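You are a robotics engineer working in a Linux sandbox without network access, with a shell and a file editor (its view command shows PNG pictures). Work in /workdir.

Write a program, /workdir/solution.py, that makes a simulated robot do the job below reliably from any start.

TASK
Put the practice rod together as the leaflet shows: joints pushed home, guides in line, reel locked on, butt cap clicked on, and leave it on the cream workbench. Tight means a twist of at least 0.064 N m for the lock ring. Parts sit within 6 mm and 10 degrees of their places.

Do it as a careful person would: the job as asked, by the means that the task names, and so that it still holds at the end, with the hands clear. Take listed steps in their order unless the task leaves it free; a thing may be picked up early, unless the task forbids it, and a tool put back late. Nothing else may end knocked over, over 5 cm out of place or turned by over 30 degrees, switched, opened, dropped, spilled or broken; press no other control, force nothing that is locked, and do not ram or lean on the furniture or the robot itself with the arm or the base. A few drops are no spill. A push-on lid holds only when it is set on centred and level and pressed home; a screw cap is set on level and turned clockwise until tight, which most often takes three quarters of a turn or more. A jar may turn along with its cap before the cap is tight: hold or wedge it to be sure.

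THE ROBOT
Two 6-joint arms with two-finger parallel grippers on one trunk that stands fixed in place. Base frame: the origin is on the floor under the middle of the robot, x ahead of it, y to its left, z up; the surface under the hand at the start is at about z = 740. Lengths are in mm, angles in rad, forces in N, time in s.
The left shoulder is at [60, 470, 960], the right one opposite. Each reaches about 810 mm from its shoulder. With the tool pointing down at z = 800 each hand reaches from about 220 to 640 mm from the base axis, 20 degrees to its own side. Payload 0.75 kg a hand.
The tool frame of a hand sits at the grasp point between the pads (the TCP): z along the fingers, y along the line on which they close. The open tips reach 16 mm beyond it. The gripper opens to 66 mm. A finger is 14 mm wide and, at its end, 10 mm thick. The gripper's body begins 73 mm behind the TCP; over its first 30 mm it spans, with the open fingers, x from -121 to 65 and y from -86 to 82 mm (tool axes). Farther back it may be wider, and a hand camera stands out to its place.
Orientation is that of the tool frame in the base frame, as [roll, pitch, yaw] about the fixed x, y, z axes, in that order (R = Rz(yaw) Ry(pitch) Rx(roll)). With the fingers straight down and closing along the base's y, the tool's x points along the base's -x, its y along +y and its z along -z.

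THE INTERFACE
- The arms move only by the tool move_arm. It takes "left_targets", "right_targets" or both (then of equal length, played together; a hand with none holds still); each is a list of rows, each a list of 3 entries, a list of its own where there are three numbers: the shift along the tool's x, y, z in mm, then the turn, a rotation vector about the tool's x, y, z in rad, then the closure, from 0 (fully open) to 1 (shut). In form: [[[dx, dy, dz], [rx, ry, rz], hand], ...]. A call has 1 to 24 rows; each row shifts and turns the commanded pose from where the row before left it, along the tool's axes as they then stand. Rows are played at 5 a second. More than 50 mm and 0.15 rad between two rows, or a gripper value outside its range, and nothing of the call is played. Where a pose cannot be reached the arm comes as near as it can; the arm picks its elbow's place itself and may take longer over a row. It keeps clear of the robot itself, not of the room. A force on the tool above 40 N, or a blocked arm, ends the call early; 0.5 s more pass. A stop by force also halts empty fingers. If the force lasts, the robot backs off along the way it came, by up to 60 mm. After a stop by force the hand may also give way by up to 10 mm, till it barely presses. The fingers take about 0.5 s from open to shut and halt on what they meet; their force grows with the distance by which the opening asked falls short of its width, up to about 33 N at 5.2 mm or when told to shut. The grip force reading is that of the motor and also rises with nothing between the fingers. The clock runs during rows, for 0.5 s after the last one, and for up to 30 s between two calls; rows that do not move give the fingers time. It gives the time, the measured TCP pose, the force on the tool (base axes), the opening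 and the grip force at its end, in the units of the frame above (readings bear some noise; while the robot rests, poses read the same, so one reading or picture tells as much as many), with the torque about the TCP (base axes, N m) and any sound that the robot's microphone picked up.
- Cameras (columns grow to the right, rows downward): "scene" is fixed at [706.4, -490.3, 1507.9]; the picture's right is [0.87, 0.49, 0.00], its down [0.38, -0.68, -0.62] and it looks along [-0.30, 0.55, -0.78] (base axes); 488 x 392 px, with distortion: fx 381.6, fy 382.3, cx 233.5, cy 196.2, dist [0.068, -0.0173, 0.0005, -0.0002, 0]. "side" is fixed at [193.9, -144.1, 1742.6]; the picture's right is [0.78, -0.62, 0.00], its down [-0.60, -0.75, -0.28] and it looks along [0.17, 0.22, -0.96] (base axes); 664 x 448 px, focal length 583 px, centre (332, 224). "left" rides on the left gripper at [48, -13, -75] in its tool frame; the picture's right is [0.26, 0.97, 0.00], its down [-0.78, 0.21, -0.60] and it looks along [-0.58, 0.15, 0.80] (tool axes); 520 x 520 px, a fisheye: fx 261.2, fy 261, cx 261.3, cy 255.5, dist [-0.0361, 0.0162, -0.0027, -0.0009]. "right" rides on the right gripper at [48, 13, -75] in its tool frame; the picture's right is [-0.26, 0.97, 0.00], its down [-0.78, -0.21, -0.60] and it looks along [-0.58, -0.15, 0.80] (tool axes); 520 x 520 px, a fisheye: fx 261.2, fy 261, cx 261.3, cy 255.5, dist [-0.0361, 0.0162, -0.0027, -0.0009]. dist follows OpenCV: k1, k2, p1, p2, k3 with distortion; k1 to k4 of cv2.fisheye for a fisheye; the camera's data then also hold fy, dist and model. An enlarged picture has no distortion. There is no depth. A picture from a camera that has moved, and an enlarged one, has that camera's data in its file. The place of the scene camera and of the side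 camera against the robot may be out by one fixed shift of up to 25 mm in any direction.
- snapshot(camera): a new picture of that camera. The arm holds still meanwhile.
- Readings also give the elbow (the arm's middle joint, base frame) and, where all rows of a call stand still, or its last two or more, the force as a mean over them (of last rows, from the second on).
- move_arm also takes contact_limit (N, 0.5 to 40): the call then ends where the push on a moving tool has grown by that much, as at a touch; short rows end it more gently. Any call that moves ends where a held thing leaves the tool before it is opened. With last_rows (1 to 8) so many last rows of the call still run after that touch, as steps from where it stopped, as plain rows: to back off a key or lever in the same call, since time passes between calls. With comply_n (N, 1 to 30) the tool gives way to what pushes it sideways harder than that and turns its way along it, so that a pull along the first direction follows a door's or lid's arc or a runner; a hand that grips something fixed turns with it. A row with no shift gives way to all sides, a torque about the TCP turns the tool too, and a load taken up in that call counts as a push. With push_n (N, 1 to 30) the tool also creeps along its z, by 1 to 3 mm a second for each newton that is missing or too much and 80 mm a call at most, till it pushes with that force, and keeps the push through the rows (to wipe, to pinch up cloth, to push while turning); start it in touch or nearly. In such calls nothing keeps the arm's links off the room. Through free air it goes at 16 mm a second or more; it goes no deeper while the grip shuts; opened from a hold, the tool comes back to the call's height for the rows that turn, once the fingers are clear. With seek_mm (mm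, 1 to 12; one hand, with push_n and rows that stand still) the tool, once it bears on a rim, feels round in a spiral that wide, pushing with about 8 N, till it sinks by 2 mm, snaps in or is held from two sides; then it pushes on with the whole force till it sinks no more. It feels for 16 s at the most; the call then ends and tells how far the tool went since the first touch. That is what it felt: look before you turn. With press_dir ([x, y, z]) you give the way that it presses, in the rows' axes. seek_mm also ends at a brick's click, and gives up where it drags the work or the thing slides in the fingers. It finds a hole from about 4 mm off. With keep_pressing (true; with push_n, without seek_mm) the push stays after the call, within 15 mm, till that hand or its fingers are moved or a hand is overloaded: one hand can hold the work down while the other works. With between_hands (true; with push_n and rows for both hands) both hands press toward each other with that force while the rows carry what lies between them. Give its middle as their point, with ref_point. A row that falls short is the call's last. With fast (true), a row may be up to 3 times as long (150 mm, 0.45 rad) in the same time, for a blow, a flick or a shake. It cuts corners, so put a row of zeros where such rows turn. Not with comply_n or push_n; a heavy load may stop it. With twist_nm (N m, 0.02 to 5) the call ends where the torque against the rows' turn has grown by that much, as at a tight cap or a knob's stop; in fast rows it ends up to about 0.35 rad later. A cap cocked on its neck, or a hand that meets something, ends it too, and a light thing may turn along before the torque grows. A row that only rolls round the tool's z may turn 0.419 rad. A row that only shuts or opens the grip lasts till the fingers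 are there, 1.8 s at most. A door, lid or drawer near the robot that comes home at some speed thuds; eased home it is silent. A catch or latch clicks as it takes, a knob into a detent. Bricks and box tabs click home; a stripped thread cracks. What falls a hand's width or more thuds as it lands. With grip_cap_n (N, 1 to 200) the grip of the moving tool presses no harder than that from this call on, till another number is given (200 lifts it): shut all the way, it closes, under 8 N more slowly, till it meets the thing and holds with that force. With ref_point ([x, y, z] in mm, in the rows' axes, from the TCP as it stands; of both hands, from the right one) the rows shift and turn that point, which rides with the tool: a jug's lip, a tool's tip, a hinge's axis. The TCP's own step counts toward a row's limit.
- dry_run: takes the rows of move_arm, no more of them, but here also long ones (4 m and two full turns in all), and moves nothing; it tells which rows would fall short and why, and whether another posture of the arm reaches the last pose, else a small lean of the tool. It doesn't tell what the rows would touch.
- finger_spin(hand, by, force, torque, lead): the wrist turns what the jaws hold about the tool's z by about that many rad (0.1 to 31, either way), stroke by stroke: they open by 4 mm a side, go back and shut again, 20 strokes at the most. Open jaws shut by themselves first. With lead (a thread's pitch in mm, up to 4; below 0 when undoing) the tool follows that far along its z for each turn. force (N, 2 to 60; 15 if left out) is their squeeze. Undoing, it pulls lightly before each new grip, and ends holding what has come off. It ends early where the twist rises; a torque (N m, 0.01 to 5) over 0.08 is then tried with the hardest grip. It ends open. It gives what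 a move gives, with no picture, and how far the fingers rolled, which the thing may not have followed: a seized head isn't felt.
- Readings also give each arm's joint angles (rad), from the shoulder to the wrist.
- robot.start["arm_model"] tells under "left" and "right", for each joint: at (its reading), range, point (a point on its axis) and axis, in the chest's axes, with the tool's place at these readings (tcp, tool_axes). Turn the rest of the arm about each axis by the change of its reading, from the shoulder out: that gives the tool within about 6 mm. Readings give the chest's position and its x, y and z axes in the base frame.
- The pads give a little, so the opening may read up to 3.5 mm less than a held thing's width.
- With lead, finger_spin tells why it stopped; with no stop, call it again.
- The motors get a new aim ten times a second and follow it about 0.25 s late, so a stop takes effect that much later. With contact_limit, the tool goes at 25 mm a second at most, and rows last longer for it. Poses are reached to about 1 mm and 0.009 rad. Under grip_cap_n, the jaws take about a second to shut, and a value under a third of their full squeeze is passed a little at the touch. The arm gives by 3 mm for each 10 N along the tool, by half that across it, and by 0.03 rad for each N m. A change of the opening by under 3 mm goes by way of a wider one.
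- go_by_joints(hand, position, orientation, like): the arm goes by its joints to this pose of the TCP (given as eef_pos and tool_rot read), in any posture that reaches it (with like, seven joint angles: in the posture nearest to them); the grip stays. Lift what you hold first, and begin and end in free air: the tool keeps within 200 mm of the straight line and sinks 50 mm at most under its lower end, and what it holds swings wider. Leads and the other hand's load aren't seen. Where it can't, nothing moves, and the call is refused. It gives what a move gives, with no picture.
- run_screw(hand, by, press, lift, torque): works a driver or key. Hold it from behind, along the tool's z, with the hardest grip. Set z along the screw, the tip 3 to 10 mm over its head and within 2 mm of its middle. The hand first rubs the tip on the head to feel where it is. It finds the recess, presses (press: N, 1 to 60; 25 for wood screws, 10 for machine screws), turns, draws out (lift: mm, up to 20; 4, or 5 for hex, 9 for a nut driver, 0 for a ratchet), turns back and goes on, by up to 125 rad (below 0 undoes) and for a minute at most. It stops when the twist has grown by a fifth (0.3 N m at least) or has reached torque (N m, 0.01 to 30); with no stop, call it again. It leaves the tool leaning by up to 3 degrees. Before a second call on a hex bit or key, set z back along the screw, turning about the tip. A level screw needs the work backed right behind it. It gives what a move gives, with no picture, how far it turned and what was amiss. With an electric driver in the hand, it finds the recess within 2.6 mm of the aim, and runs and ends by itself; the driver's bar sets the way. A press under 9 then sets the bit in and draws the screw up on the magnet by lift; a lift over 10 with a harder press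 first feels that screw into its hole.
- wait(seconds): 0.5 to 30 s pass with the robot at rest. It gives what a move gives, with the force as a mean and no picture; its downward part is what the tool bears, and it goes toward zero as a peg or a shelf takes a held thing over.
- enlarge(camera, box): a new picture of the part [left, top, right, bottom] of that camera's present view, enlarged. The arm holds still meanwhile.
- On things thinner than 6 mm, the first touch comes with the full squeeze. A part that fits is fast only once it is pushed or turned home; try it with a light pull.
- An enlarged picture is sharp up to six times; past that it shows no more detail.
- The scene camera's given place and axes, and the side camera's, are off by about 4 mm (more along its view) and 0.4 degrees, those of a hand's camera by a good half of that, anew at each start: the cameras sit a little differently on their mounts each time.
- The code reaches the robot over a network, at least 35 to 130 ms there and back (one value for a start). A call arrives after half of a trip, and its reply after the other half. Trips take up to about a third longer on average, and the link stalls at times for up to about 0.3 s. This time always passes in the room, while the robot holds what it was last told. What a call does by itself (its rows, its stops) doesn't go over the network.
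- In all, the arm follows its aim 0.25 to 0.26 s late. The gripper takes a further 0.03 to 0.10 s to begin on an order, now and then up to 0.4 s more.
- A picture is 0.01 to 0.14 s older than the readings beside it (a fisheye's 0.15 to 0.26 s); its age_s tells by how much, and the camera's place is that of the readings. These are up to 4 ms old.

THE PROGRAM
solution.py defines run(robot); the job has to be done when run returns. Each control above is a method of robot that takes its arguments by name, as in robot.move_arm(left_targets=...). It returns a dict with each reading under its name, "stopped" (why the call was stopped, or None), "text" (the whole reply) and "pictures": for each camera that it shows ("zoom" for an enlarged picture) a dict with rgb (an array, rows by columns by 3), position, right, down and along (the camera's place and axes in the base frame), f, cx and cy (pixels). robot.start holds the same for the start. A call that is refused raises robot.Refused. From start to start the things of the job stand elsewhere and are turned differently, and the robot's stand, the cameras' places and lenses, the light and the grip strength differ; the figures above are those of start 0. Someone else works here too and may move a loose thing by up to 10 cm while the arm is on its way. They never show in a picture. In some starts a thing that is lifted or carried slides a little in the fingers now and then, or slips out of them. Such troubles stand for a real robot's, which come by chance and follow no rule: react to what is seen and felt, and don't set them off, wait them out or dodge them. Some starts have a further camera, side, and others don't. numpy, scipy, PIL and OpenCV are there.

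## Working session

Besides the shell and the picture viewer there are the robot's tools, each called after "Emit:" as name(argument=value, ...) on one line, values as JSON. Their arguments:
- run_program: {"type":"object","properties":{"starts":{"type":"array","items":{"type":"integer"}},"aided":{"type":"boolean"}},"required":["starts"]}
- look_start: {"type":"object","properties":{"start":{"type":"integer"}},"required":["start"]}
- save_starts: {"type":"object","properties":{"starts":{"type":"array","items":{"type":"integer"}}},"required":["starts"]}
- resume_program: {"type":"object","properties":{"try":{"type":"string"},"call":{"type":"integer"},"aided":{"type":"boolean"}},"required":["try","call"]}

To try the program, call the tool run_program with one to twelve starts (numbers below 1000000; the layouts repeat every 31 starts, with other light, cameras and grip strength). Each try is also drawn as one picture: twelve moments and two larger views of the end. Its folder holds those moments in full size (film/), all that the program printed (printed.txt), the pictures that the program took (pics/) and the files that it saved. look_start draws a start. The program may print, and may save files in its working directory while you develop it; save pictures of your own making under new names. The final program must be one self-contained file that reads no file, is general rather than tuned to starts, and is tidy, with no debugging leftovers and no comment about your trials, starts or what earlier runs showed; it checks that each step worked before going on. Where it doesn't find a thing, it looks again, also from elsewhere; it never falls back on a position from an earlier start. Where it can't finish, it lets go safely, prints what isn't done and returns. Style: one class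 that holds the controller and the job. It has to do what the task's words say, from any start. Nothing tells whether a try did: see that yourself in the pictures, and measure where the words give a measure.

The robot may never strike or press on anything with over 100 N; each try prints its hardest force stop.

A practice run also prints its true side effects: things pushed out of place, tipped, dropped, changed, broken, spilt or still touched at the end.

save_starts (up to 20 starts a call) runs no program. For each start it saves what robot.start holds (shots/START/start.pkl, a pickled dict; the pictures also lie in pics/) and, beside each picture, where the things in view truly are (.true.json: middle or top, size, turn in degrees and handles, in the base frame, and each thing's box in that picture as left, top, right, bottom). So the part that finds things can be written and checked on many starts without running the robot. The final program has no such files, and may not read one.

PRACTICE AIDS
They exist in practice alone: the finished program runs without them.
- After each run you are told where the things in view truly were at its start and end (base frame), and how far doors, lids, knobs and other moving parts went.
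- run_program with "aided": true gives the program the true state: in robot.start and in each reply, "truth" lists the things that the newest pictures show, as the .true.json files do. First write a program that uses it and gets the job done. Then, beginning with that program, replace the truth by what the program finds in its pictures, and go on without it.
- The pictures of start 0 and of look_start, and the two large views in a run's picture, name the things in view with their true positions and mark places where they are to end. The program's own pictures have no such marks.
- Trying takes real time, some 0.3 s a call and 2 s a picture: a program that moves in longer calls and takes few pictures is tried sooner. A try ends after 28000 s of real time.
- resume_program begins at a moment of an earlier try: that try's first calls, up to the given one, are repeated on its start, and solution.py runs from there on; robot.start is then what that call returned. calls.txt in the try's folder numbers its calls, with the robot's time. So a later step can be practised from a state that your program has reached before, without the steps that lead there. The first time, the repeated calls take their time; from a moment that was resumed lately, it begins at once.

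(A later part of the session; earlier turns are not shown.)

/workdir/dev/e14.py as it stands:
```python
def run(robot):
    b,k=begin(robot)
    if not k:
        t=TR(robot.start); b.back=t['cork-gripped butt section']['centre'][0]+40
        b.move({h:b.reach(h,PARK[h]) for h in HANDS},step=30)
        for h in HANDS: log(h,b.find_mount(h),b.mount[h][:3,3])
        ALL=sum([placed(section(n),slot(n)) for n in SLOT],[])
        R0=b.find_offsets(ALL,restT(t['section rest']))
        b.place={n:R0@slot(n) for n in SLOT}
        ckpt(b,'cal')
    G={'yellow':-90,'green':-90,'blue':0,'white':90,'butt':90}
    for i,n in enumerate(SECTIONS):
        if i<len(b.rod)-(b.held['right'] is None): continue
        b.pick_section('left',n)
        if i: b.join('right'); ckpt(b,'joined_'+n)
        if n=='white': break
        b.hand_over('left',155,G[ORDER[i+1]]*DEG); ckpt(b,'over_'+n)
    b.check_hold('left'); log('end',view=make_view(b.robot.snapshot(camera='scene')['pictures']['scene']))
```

```bash
cd /workdir && ls -la . src dev && wc -l src/* dev/dbg.py dev/e14.py
```

```text
.:
total 104
drwxr-xr-x  9 agent agent  4096 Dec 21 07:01 .
drwxr-xr-x 22 root  root   4096 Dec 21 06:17 ..
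drwxr-xr-x  2 agent agent  4096 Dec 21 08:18 dev
drwxr-xr-x  2 agent agent  4096 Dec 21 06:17 pics
drwxr-xr-x 28 agent agent  4096 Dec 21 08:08 runs
drwxr-xr-x 33 agent agent  4096 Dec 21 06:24 shots
-rw-r--r--  1 agent agent 59304 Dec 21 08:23 solution.py
drwxr-xr-x  2 agent agent  4096 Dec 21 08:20 src
drwxr-xr-x  3 agent agent  4096 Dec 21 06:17 start0
drwxr-xr-x  2 agent agent  4096 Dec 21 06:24 v

dev:
total 160
drwxr-xr-x 2 agent agent 4096 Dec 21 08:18 .
drwxr-xr-x 9 agent agent 4096 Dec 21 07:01 ..
-rw-r--r-- 1 agent agent 1824 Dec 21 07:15 V.py
-rw-r--r-- 1 agent agent  424 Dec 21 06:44 a4.py
-rw-r--r-- 1 agent agent 2406 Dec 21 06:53 common.py
-rw-r--r-- 1 agent agent  710 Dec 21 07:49 d.py
-rw-r--r-- 1 agent agent 4126 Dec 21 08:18 dbg.py
-rw-r--r-- 1 agent agent  874 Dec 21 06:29 e1.py
-rw-r--r-- 1 agent agent 1653 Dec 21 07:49 e10.py
-rw-r--r-- 1 agent agent  606 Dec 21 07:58 e11.py
-rw-r--r-- 1 agent agent  980 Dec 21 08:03 e12.py
-rw-r--r-- 1 agent agent  861 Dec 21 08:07 e13.py
-rw-r--r-- 1 agent agent  892 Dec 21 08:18 e14.py
-rw-r--r-- 1 agent agent 2104 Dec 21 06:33 e2.py
-rw-r--r-- 1 agent agent 1375 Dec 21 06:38 e3.py
-rw-r--r-- 1 agent agent 1323 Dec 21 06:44 e4.py
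-rw-r--r-- 1 agent agent 1985 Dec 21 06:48 e5.py
-rw-r--r-- 1 agent agent 2727 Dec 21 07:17 e6.py
-rw-r--r-- 1 agent agent  956 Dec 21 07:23 e7.py
-rw-r--r-- 1 agent agent  916 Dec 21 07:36 e8.py
-rw-r--r-- 1 agent agent 1045 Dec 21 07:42 e9.py
-rw-r--r-- 1 agent agent 2673 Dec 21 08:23 fake.py
-rw-r--r-- 1 agent agent 5624 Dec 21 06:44 lib0.py
-rwxr-xr-x 1 agent agent  302 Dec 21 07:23 mk.sh
-rw-r--r-- 1 agent agent  861 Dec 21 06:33 sh.py
-rw-r--r-- 1 agent agent 1233 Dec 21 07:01 t1.py
-rw-r--r-- 1 agent agent  870 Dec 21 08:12 t10.py
-rw-r--r-- 1 agent agent  995 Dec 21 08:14 t11.py
-rw-r--r-- 1 agent agent 2783 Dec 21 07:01 t2.py
-rw-r--r-- 1 agent agent  286 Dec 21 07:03 t3.py
-rw-r--r-- 1 agent agent 1121 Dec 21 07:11 t4.py
-rw-r--r-- 1 agent agent  384 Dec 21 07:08 t5.py
-rw-r--r-- 1 agent agent 1447 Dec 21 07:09 t6.py
-rw-r--r-- 1 agent agent  676 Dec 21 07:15 t7.py
-rw-r--r-- 1 agent agent  660 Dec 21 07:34 t8.py
-rw-r--r-- 1 agent agent  587 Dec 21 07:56 t9.py
-rw-r--r-- 1 agent agent 3527 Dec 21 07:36 x1.py
-rw-r--r-- 1 agent agent  961 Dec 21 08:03 x2.py

src:
total 76
drwxr-xr-x 2 agent agent  4096 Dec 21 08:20 .
drwxr-xr-x 9 agent agent  4096 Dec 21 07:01 ..
-rw-r--r-- 1 agent agent  1613 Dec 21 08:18 a_geom.py
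-rw-r--r-- 1 agent agent  5299 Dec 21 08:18 b_parts.py
-rw-r--r-- 1 agent agent 13591 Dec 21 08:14 c_vis.py
-rw-r--r-- 1 agent agent  4610 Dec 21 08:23 d_arm.py
-rw-r--r-- 1 agent agent 17771 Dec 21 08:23 e_ctrl.py
-rw-r--r-- 1 agent agent 11394 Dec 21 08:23 f_job.py
   76 src/a_geom.py
  115 src/b_parts.py
  275 src/c_vis.py
  112 src/d_arm.py
  323 src/e_ctrl.py
  198 src/f_job.py
   66 dev/dbg.py
   18 dev/e14.py
 1183 total
```

```bash
cd /workdir && cat src/a_geom.py src/b_parts.py src/c_vis.py
```

```text
"""Puts the practice rod together with two arms, guided by the hand cameras."""
from types import SimpleNamespace as Bag

import cv2
import numpy as np
from scipy.optimize import least_squares
from scipy.spatial import ConvexHull
from scipy.spatial.distance import cdist
from scipy.spatial.transform import Rotation

X, Y, Z = np.eye(3)
DEG = np.pi / 180


# ---------------------------------------------------------------- geometry

def rot(v):
    return Rotation.from_rotvec(v).as_matrix()


def turn(axis, a):
    c, s, R = np.cos(a), np.sin(a), np.eye(3)
    i, k = (axis + 1) % 3, (axis + 2) % 3
    R[i, i], R[i, k], R[k, i], R[k, k] = c, -s, s, c
    return R


def rotvec(R):
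    return Rotation.from_matrix(R).as_rotvec()


def norm(v):
    return np.linalg.norm(v, axis=-1)


def unit(v):
    v = np.asarray(v, float)
    return v / (norm(v)[..., None] + 1e-12)


def pose(R=np.eye(3), p=(0, 0, 0)):
    T = np.eye(4)
    T[:3, :3], T[:3, 3] = R, p
    return T


def shift(*p):
    return pose(p=np.ravel(p))


def spin(v, about=(0, 0, 0)):
    """The turn by rotation vector v about a point."""
    R = rot(v)
    return pose(R, about - R @ about)


def inv(T):
    return pose(T[:3, :3].T, -T[:3, :3].T @ T[:3, 3])


def at(T, P):
    return np.asarray(P, float) @ T[:3, :3].T + T[:3, 3]


def axes_xz(x, z):
    """Axes with x as given and z as near to the given z as can be."""
    y = unit(np.cross(z, x))
    return np.column_stack([unit(x), y, np.cross(unit(x), y)])


def heading(a):
    return np.array([np.cos(a), np.sin(a), 0.0])


def wrap(a):
    return (a + np.pi) % (2 * np.pi) - np.pi


# --------------------------------------------------------------- the parts

# Ranges of log(R/G), log(B/G) and log(brightest channel).
COLOURS = {
    'red': ((0.85, 9), (-0.45, 0.6), (4.4, 9)),
    'yellow': ((-0.05, 0.38), (-9, -0.85), (4.3, 9)),
    'green': ((-9, -0.2), (-9, -0.2), (3.6, 9)),
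    'blue': ((-9, -0.1), (0.33, 9), (3.8, 9)),
    'white': ((-0.1, 0.25), (-0.42, 0.1), (4.8, 9)),
    'brown': ((0.42, 1.0), (-0.62, 0.0), (3.3, 5.15)),
    'grey': ((-0.05, 0.3), (-0.4, 0.1), (3.7, 4.95)),
    'cork': ((0.2, 0.45), (-0.7, -0.33), (4.6, 9)),
    'teal': ((-9, -0.08), (-0.1, 0.33), (3.0, 9)),
    'black': ((-0.3, 0.45), (-0.5, 0.3), (0, 4.45)),
}


def lathe(parts, rims=(), T=np.eye(4)):
    """A solid turned about x, from parts (s0, s1, r0, r1, colour) and rims (s, r) that show as lines."""
    return Bag(kind='lathe', parts=parts, rims=rims, T=T,
               s=np.ravel([p[:2] for p in parts]), r=np.ravel([p[2:4] for p in parts]))


def wire(points, gauge):
    return Bag(kind='wire', points=np.array(points, float), gauge=gauge)


def hull(corners, colour=None):
    corners = np.array(corners, float)
    h = ConvexHull(corners)
    edges = [(*corners[np.intersect1d(h.simplices[i], h.simplices[j])], h.equations[[i, j]])
             for i in range(len(h.simplices)) for j in h.neighbors[i]
             if i < j and h.equations[i, :3] @ h.equations[j, :3] < 0.9999]
    return Bag(kind='hull', planes=h.equations, edges=edges, corners=corners, colour=colour)


def box(xs, ys, zs, colour=None):
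    return hull([(x, y, z) for x in xs for y in ys for z in zs], colour)


def placed(shape, T):
    """A copy of a shape, moved by T."""
    return [lathe(s.parts, s.rims, T @ s.T) if s.kind == 'lathe' else
            wire(at(T, s.points), s.gauge) if s.kind == 'wire' else hull(at(T, s.corners), s.colour) for s in shape]


def fingers(width):
    """Both fingers in the tool's frame."""
    corners = [(5.4, -0.2, 16.4), (5, 2.6, 16.4), (34, 0, -62), (34, 50, -62), (24, 42, -42)]
    return [hull([(3.3 + k * x, side * (width / 2 + y), z) for x, y, z in corners for k in (-1, 1)], 'black')
            for side in (-1, 1)]


def finger_outline(width):
    """The fingers' edges that stand out against the room in the hand camera's picture."""
    corners = np.array([(-22.8, 5.6, -45), (-1.84, 0, 16.2), (8.44, 0, 16.2), (7.97, 2.4, 16.2), (13.5, 12.7, -10)])
    line = np.vstack([np.linspace(a, b, n, endpoint=False) for a, b, n in zip(corners, corners[1:], (20, 8, 1, 12))])
    return [wire((line + Y * width / 2) * [1, side, 1], 0) for side in (-1, 1)]


# A rod part's frame: origin at its thin end, x toward the butt, z toward the guides.
# Radii of spigot, blank (thin and thick end) and ferrule; places and height of the guides.
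SECTIONS = {
    'red': Bag(spigot=1.0, blank=(1.3, 2.0), ferrule=3.65, guides=(60, 126), height=7.0),
    'yellow': Bag(spigot=1.85, blank=(1.9, 2.7), ferrule=4.2, guides=(60, 126), height=8.3),
    'green': Bag(spigot=2.4, blank=(2.5, 3.3), ferrule=4.7, guides=(100,), height=9.6),
    'blue': Bag(spigot=2.9, blank=(3.0, 3.75), ferrule=5.2, guides=(100,), height=13.5),
    'white': Bag(spigot=3.45, blank=(3.5, 4.2), ferrule=5.8, guides=(100,), height=15.0),
}
SPIGOT, LENGTH, DOT = 24.0, 200.0, 1.1
PITCH = LENGTH - SPIGOT


def blank_radius(name, s):
    if name == 'butt':
        return 4.15
    k = SECTIONS[name]
    return float(np.interp(s, (SPIGOT, 150, 176.5), (*k.blank, k.ferrule)))


def section(name):
    k = SECTIONS[name]
    start = 13 if name == 'red' else SPIGOT
    parts = [(0, 1.3, k.spigot - 0.8, k.spigot, None), (1.3, start, k.spigot, k.spigot, None if name == 'red' else 'grey')]
    rims = [(0, k.spigot - 0.8), (start, k.spigot), (176.5, k.ferrule), (LENGTH, k.ferrule)]
    cuts = [start, *[g + d for g in k.guides for d in (-18.7, -7.5, 7.5, 17.5)], 150, 176.5]
    for i, (a, b) in enumerate(zip(cuts, cuts[1:])):
        wrapped = i % 2 and b < 150
        parts.append((a, b, *[blank_radius(name, s) + 0.2 * wrapped for s in (a, b)], name if wrapped else 'brown'))
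    parts.append((176.5, LENGTH, k.ferrule, k.ferrule, name))
    shape, a = [lathe(parts, rims)], np.linspace(-np.pi, np.pi, 17)
    for g in k.guides:
        snake = k.height < 10
        r = (k.height - (0 if snake else 2.3)) / 2
        z = blank_radius(name, g) + k.height - r + r * np.cos(a)
        shape.append(wire(np.column_stack([g + snake * 2.1 * a, HAND * r * np.sin(a), z]), 0.3 if snake else 0.7))
    return shape


def butt():
    cork = [(55.6, 8.1), (65, 9.6), (90, 11.8), (110, 13.0), (130, 13.2), (155, 12.4), (166, 12.6), (180.3, 13.8)]
    parts = [(0, 24, 4.0, 4.0, 'grey'), (24, 51.7, 4.1, 4.3, 'brown'), (51.7, 55.6, 5.8, 5.8, None),
             *[(a, b, ra, rb, 'cork') for (a, ra), (b, rb) in zip(cork, cork[1:])],
             (180.3, 185.2, 10.3, 10.3, None), (185.2, 246.5, 8.6, 8.6, 'brown'),
             (246.5, 266, 8.8, 8.8, None), (266, 277, 6.3, 6.3, None)]
    rims = [(0, 3.2), (24, 4.0), (51.7, 4.3), (55.6, 8.1), (180.3, 13.8), (185.2, 8.6), (246.5, 8.6),
            (266, 8.6), (277, 5.8)]
    return [lathe(parts, rims), box((180.3, 189.5), (-7.5, 7.5), (6, 14))]


HAND = 1
SHAPES = {**{name: section(name) for name in SECTIONS}, 'butt': butt()}
ORDER = (*SECTIONS, 'butt')


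# ------------------------------------------------------------------ vision

def project(view, P):
    """Pixels of points P (any leading shape) given in the frame that view.T stands in."""
    C = (P - view.T[:3, 3]) @ view.T[:3, :3]
    x, y, z, k = C[..., 0], C[..., 1], C[..., 2], view.dist
    if view.model == 'fisheye':
        r = np.hypot(x, y) + 1e-9
        t = np.minimum(np.arctan2(r, z), 1.5)
        t2 = t * t
        s = t * (1 + t2 * (k[0] + t2 * (k[1] + t2 * (k[2] + t2 * k[3])))) / r
    else:
        s = 1 / np.maximum(z, 1.0)
        if k is not None:
            r2 = np.minimum((x * x + y * y) * s * s, 2.0)
            s = s * (1 + r2 * (k[0] + r2 * k[1]))
    return np.stack([x * s, y * s], -1) * view.f + view.c


def sight_lines(view, uv):
    """Directions in which the pixels uv look."""
    x = (np.asarray(uv, float) - view.c) / view.f
    d, k = norm(x)[..., None] + 1e-9, view.dist
    t = d.copy()
    for _ in range(6 if k is not None else 0):
        t = d / (1 + k[0] * t ** 2 + k[1] * t ** 4)
    if view.model != 'fisheye':
        t = np.arctan(t)
    return np.concatenate([x / d * np.sin(t), np.cos(t)], -1) @ view.T[:3, :3].T


def make_view(pic, T=None):
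    if T is None:
        u, _, vt = np.linalg.svd(np.column_stack([pic['right'], pic['down'], pic['along']]))
        T = pose(u @ vt, pic['position'])
    return Bag(rgb=np.asarray(pic['rgb'], np.float32), T=T, model=pic.get('model'), dist=pic.get('dist'),
               f=np.array([pic['f'], pic.get('fy', pic['f'])]), c=np.array([pic['cx'], pic['cy']]), maps={})


def in_view(view, uv, margin=3):
    h, w = view.rgb.shape[:2]
    ok = (uv.min(-1) > margin) & (uv[..., 0] < w - 1 - margin) & (uv[..., 1] < h - 1 - margin)
    return ok & (norm(uv - view.c) < 272 - margin) if view.model == 'fisheye' else ok


def sample(image, uv):
    uv = np.asarray(uv, np.float32)
    flat = uv.reshape(-1, uv.shape[-2], 2)
    return cv2.remap(image, flat, None, cv2.INTER_LINEAR).reshape(uv.shape[:-1] + image.shape[2:])


def layer(view, name, blur=0):
    """How much each pixel has a colour; under 'edge', the edges' strength and doubled direction."""
    if (name, blur) not in view.maps:
        if blur:
            out = cv2.GaussianBlur(layer(view, name), (0, 0), blur)
        elif name == 'edge':
            image = cv2.GaussianBlur(np.sqrt(view.rgb + 6), (0, 0), 0.7)
            gx, gy = (cv2.Sobel(image, -1, *d, scale=1 / 8) for d in ((1, 0), (0, 1)))
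            xx, yy, xy = (gx * gx).sum(2), (gy * gy).sum(2), (gx * gy).sum(2)
            size = np.sqrt(xx + yy) + 1e-6
            out = np.dstack([xx - yy, 2 * xy]) / (size * (size + 0.6))[..., None]
        else:
            R, G, B = np.moveaxis(cv2.GaussianBlur(view.rgb, (0, 0), 0.6) + 6, 2, 0)
            out = np.ones_like(R)
            features = np.log(R / G), np.log(B / G), np.log(np.maximum(np.maximum(R, G), B))
            for value, (low, high), soft in zip(features, COLOURS[name], (0.1, 0.12, 0.25)):
                out *= np.clip(np.minimum(value - low, high - value) / soft + 0.5, 0, 1)
        view.maps[name, blur] = out.astype(np.float32)
    return view.maps[name, blur]


def hides(solid, eye, P):
    """Whether a solid stands between the eye and each of the points P."""
    if solid.kind == 'wire':
        return np.zeros(len(P), bool)
    way = unit(eye - P)
    if solid.kind == 'hull':
        height = P @ solid.planes[:, :3].T + solid.planes[:, 3] + 0.05
        rate = way @ solid.planes[:, :3].T + 1e-9
        enter = np.where(rate < 0, -height / rate, 0).max(1)
        return np.maximum(enter, 0) < np.where(rate > 0, -height / rate, norm(eye - P)[:, None]).min(1)
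    Q = at(inv(solid.T), P[:, None] + way[:, None] * np.geomspace(0.6, 80, 24)[:, None])
    return (np.hypot(Q[..., 1], Q[..., 2]) < np.interp(Q[..., 0], solid.s, solid.r, 0, 0) - 0.1).any(1)


def solid_marks(solid, eye, step):
    """Rows of (point, direction, weight) on a solid's edges, and of (point, colour) on its skin."""
    edges, skin = [], []

    def along(a, b):
        n = max(1, int(round(norm(b - a) / step)))
        return a + np.outer((np.arange(n) + 0.5) / n, b - a)

    if solid.kind == 'wire':
        P, D = (solid.points[1:] + solid.points[:-1]) / 2, np.diff(solid.points, axis=0)
        return [(P + side * solid.gauge * unit(np.cross(D, eye - P)), D, 0.5) for side in (-1, 1)], []
    if solid.kind == 'hull':
        for a, b, planes in solid.edges:
            facing = (planes[:, :3] @ eye + planes[:, 3] > 0).sum()
            if facing:
                edges.append((along(a, b), b - a, 1.0 if facing == 1 else 0.3))
                skin.append((along(a, b) + 1.5 * unit(solid.corners.mean(0) - (a + b) / 2) + 2 * unit(eye - a), solid.colour))
        return edges, skin
    e = at(inv(solid.T), eye)
    out, facing = np.hypot(e[1], e[2]) + 1e-6, np.arctan2(e[2], e[1])

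    def round_(s, r, a):
        return at(solid.T, np.stack(np.broadcast_arrays(s, r * np.cos(a), r * np.sin(a)), -1))

    def circle(s, r):
        a = np.linspace(0, 2 * np.pi, max(10, int(6.3 * r / step)), endpoint=False) + facing
        return round_(s, r, a), round_(s, r, a + 0.01) - round_(s, r, a - 0.01)

    for s0, s1, r0, r1, colour in solid.parts:
        touch = (r0 + (r1 - r0) / (s1 - s0) * (e[0] - s0)) / out
        for side in (-1, 1) if abs(touch) < 1 else ():
            a, b = (round_(s, r, facing + side * np.arccos(touch)) for s, r in ((s0, r0), (s1, r1)))
            edges.append((along(a, b), b - a, 1.0))
            skin.append((along(*(round_(s, r + 0.2, facing + side * 0.5) for s, r in ((s0, r0), (s1, r1)))), colour))
    for s, r in solid.rims:
        edges.append((*circle(s, r), 1.0))
    return edges, skin


def marks(view, shape, T, screens, step):
    """The edge and skin points of a shape at pose T that the view can see, in the shape's frame."""
    eye = at(inv(T), view.T[:3, 3])
    edges, skin = [], []
    for solid in shape:
        e, k = solid_marks(solid, eye, step)
        edges += [np.column_stack([P, unit(D) * np.ones_like(P), np.full(len(P), w)]) for P, D, w in e]
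        skin += [np.column_stack([P, np.full(len(P), list(COLOURS).index(c))]) for P, c in k if c]

    def visible(rows):
        P = rows[:, :3]
        seen = in_view(view, project(view, at(T, P)))
        for place, solids in ((T, shape), *screens):
            M = inv(place) @ T
            for solid in solids:
                seen &= ~hides(solid, at(M, eye), at(M, P))
        return rows[seen]

    return visible(np.vstack(edges)), visible(np.vstack(skin + [np.zeros((0, 4))]))


def edge_normals(view, edges, T):
    P = at(T, edges[:, :3])
    uv = project(view, P)
    t = unit(project(view, P + 0.1 * edges[:, 3:6] @ T[:3, :3].T) - uv)
    return uv, np.column_stack([-t[:, 1], t[:, 0]])


def likeness(view, edges, skin, T, poses, blur):
    """For each of many poses near T: how well the edges, and how well the colours, are met."""
    def pixels(rows):
        return project(view, rows[:, :3] @ poses[:, :3, :3].transpose(0, 2, 1) + poses[:, None, :3, 3])

    if not len(edges):
        return np.zeros((2, len(poses)))
    n = edge_normals(view, edges, T)[1]
    doubled = np.column_stack([n[:, 0] ** 2 - n[:, 1] ** 2, 2 * n[:, 0] * n[:, 1]]) * edges[:, 6:]
    lines = (sample(layer(view, 'edge', blur), pixels(edges)) * doubled).sum((1, 2)) / edges[:, 6].sum()
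    colour, total = np.zeros(len(poses)), 1e-9
    for k in np.unique(skin[:, 3]):
        rows = skin[skin[:, 3] == k]
        weight = np.sqrt(len(rows))
        colour += weight * sample(layer(view, list(COLOURS)[int(k)], blur), pixels(rows)).mean(1)
        total += weight
    return np.array([lines, colour / total])


def edge_offsets(view, uv, n, reach):
    """How far along n the nearest strong edge lies from each pixel, and how sure that is."""
    d = np.linspace(-1.5 * reach, 1.5 * reach, 25)
    line = uv[:, None] + n[:, None] * d[:, None]
    t = n[:, None, ::-1] * [1, -1]
    slope = sum(sample(view.rgb, line + k * t + 0.7 * n[:, None]) - sample(view.rgb, line + k * t - 0.7 * n[:, None])
                for k in (-1, 0, 1))
    size = norm(slope) / 3
    peak = np.zeros_like(size, bool)
    peak[:, 1:-1] = (size[:, 1:-1] >= size[:, :-2]) & (size[:, 1:-1] > size[:, 2:])
    worth = peak * size / (size + 20) * np.exp(-0.5 * (d / reach) ** 2)
    i = np.clip(worth.argmax(1), 1, len(d) - 2)
    a, b, c = (size[np.arange(len(i)), i + k] for k in (-1, 0, 1))
    fine = np.clip((a - c) / (2 * np.minimum(a - 2 * b + c, -1e-6)), -1, 1)
    return d[i] + fine * (d[1] - d[0]), peak.any(1) * np.clip((b - 6) / 14, 0, 1)


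def nudger(frame, spread):
    """Makes motions from rows of six numbers, in units of `spread`: mm along, then degrees about, a frame's axes."""
    spread = np.array(spread, float) * [1, 1, 1, DEG, DEG, DEG]

    def motions(z):
        M = np.tile(np.eye(4), (len(z), 1, 1))
        M[:, :3, :3], M[:, :3, 3] = rot(z[:, 3:] * spread[3:]), z[:, :3] * spread[:3]
        return frame @ M @ inv(frame)

    return motions


def hunt(sightings, screens, step):
    """A random search on blurred colours and edges. A sighting is (view, shape, poses from six numbers)."""
    z, root, dice = np.zeros(6), np.eye(6), np.random.default_rng(0)
    for turn in range(12):
        trials = np.vstack([z, z + dice.standard_normal((800 if turn < 2 else 250, 6)) @ root.T])
        score = -0.002 * (trials ** 2).sum(1)
        if turn % 3 == 0:
            seen = [marks(view, shape, poses(z[None])[0], screens, 2 * step) for view, shape, poses in sightings]
        for (view, _, poses), (edges, skin) in zip(sightings, seen):
            if len(edges):
                M = poses(trials)
                P = edges[::4, :3] @ M[:60, :3, :3].transpose(0, 2, 1) + M[:60, None, :3, 3]
                blur = int(2 ** np.clip(np.round(np.log2(0.3 * np.sqrt(project(view, P).var(0).mean()) + 1e-3)), 0, 4))
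                lines, colour = likeness(view, edges, skin, M[0], M, blur)
                score += (np.sqrt(blur) * lines + colour) / len(sightings)
        best = trials[np.argsort(-score)[:20]]
        z = best.mean(0)
        root = np.linalg.cholesky(0.8 * np.cov(best.T) + 0.2 * root @ root.T + 1e-9 * np.eye(6))
    return z


def polish(sightings, z, screens, step, slacks=(1.2, 1.0, 0.8, 0.6, 0.5, 0.4, 0.4)):
    """Least squares on the edges. Gives the numbers found and, for each sighting, how well it is met."""
    for turn, slack in enumerate(slacks):
        H, g, results = np.eye(len(z)), -z, []
        nearby = [poses(z + np.vstack([0 * z, 1e-3 * H])) for _, _, poses in sightings]
        if turn % 3 == 0:
            seen = [marks(view, shape, M[0], screens, step) for (view, shape, _), M in zip(sightings, nearby)]
        for (view, _, _), M, (edges, skin) in zip(sightings, nearby, seen):
            results.append(Bag(T=M[0], edges=0.0, colour=0.0, count=edges[:, 6].sum()))
            if not len(edges):
                continue
            uv, n = edge_normals(view, edges, M[0])
            scale = view.f[0] / norm(at(M[0], edges[:, :3]) - view.T[:3, 3]).mean()
            reach = slack * max(2.5, scale)
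            d, sure = edge_offsets(view, uv, n, reach)
            J = ((project(view, edges[:, :3] @ M[1:, :3, :3].transpose(0, 2, 1) + M[1:, None, :3, 3]) - uv) * n).sum(2).T
            w = edges[:, 6] * sure / (1 + (d / (0.5 * reach)) ** 2) / max(0.7, 0.25 * scale) ** 2
            H, g = H + 1e6 * J.T @ (J * w[:, None]), g + 1e3 * J.T @ (w * d)
            results[-1].edges = (edges[:, 6] * sure * (abs(d) < 1.2 * reach)).sum() / results[-1].count
            if turn == len(slacks) - 1:
                results[-1].colour = likeness(view, edges, skin, M[0], M[:1], 1)[1, 0]
        z = z + np.linalg.solve(H, g)
    return z, results


def fit(view, shape, T, frame, spread, screens=(), step=2.0):
    """Moves a shape from pose T, which is in doubt by `spread` in `frame`, till it lies on its image."""
    motions = nudger(frame, spread)
    sightings = [(view, shape, lambda z: motions(z) @ T)]
    return polish(sightings, hunt(sightings, screens, step), screens, step)[1][0]


def find_dot(view, T, s, r, reach):
    """The roll by which a rod part at T has to turn for its dot at s to lie on the dot in the picture."""
    facing = at(inv(T), view.T[:3, 3])
    rolls = np.arange(-reach, reach + 1, 2) * DEG
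    rolls = rolls[np.cos(rolls - np.arctan2(-facing[1], facing[2])) > 0.3]
    if not len(rolls):
        return None
    trials = np.array([T @ shift(s + d, 0, 0) @ pose(turn(0, a)) for a in rolls for d in np.arange(-2, 2.1, 0.4)])
    a = np.linspace(0, 2 * np.pi, 13)
    rim = np.column_stack([DOT * np.cos(a), DOT * np.sin(a), np.full(len(a), r + 0.15)])
    P = np.vstack([rim[:-1] * [0.65, 0.65, 1], [(x, y, r) for x in (-1.7 * DOT, 1.7 * DOT) for y in (-0.5, 0, 0.5)]])
    uv = project(view, P @ trials[:, :3, :3].transpose(0, 2, 1) + trials[:, None, :3, 3])
    light = np.log(sample(view.rgb, uv)[..., 1] + 8)
    contrast = np.sort(light[:, :12])[:, :3].mean(1) - np.maximum(light[:, 12:15].mean(1), light[:, 15:].mean(1))
    M = trials[(contrast * in_view(view, uv).all(1)).argmax()]
    motions = nudger(M, (0.5, 0.01, 0.01, 8, 0.01, 0.01))
    found = polish([(view, [wire(rim, 0)], lambda z: motions(z) @ M)], np.zeros(6), (), 1, (0.4, 0.3, 0.25, 0.2))[1][0]
    log('   dot', contrast.max(), found.edges, rotvec((inv(T) @ found.T)[:3, :3])[0] / DEG, (inv(T) @ found.T)[0, 3])
    return rotvec((inv(T) @ found.T)[:3, :3])[0] if contrast.max() > 0.25 and found.edges > 0.5 else None
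```

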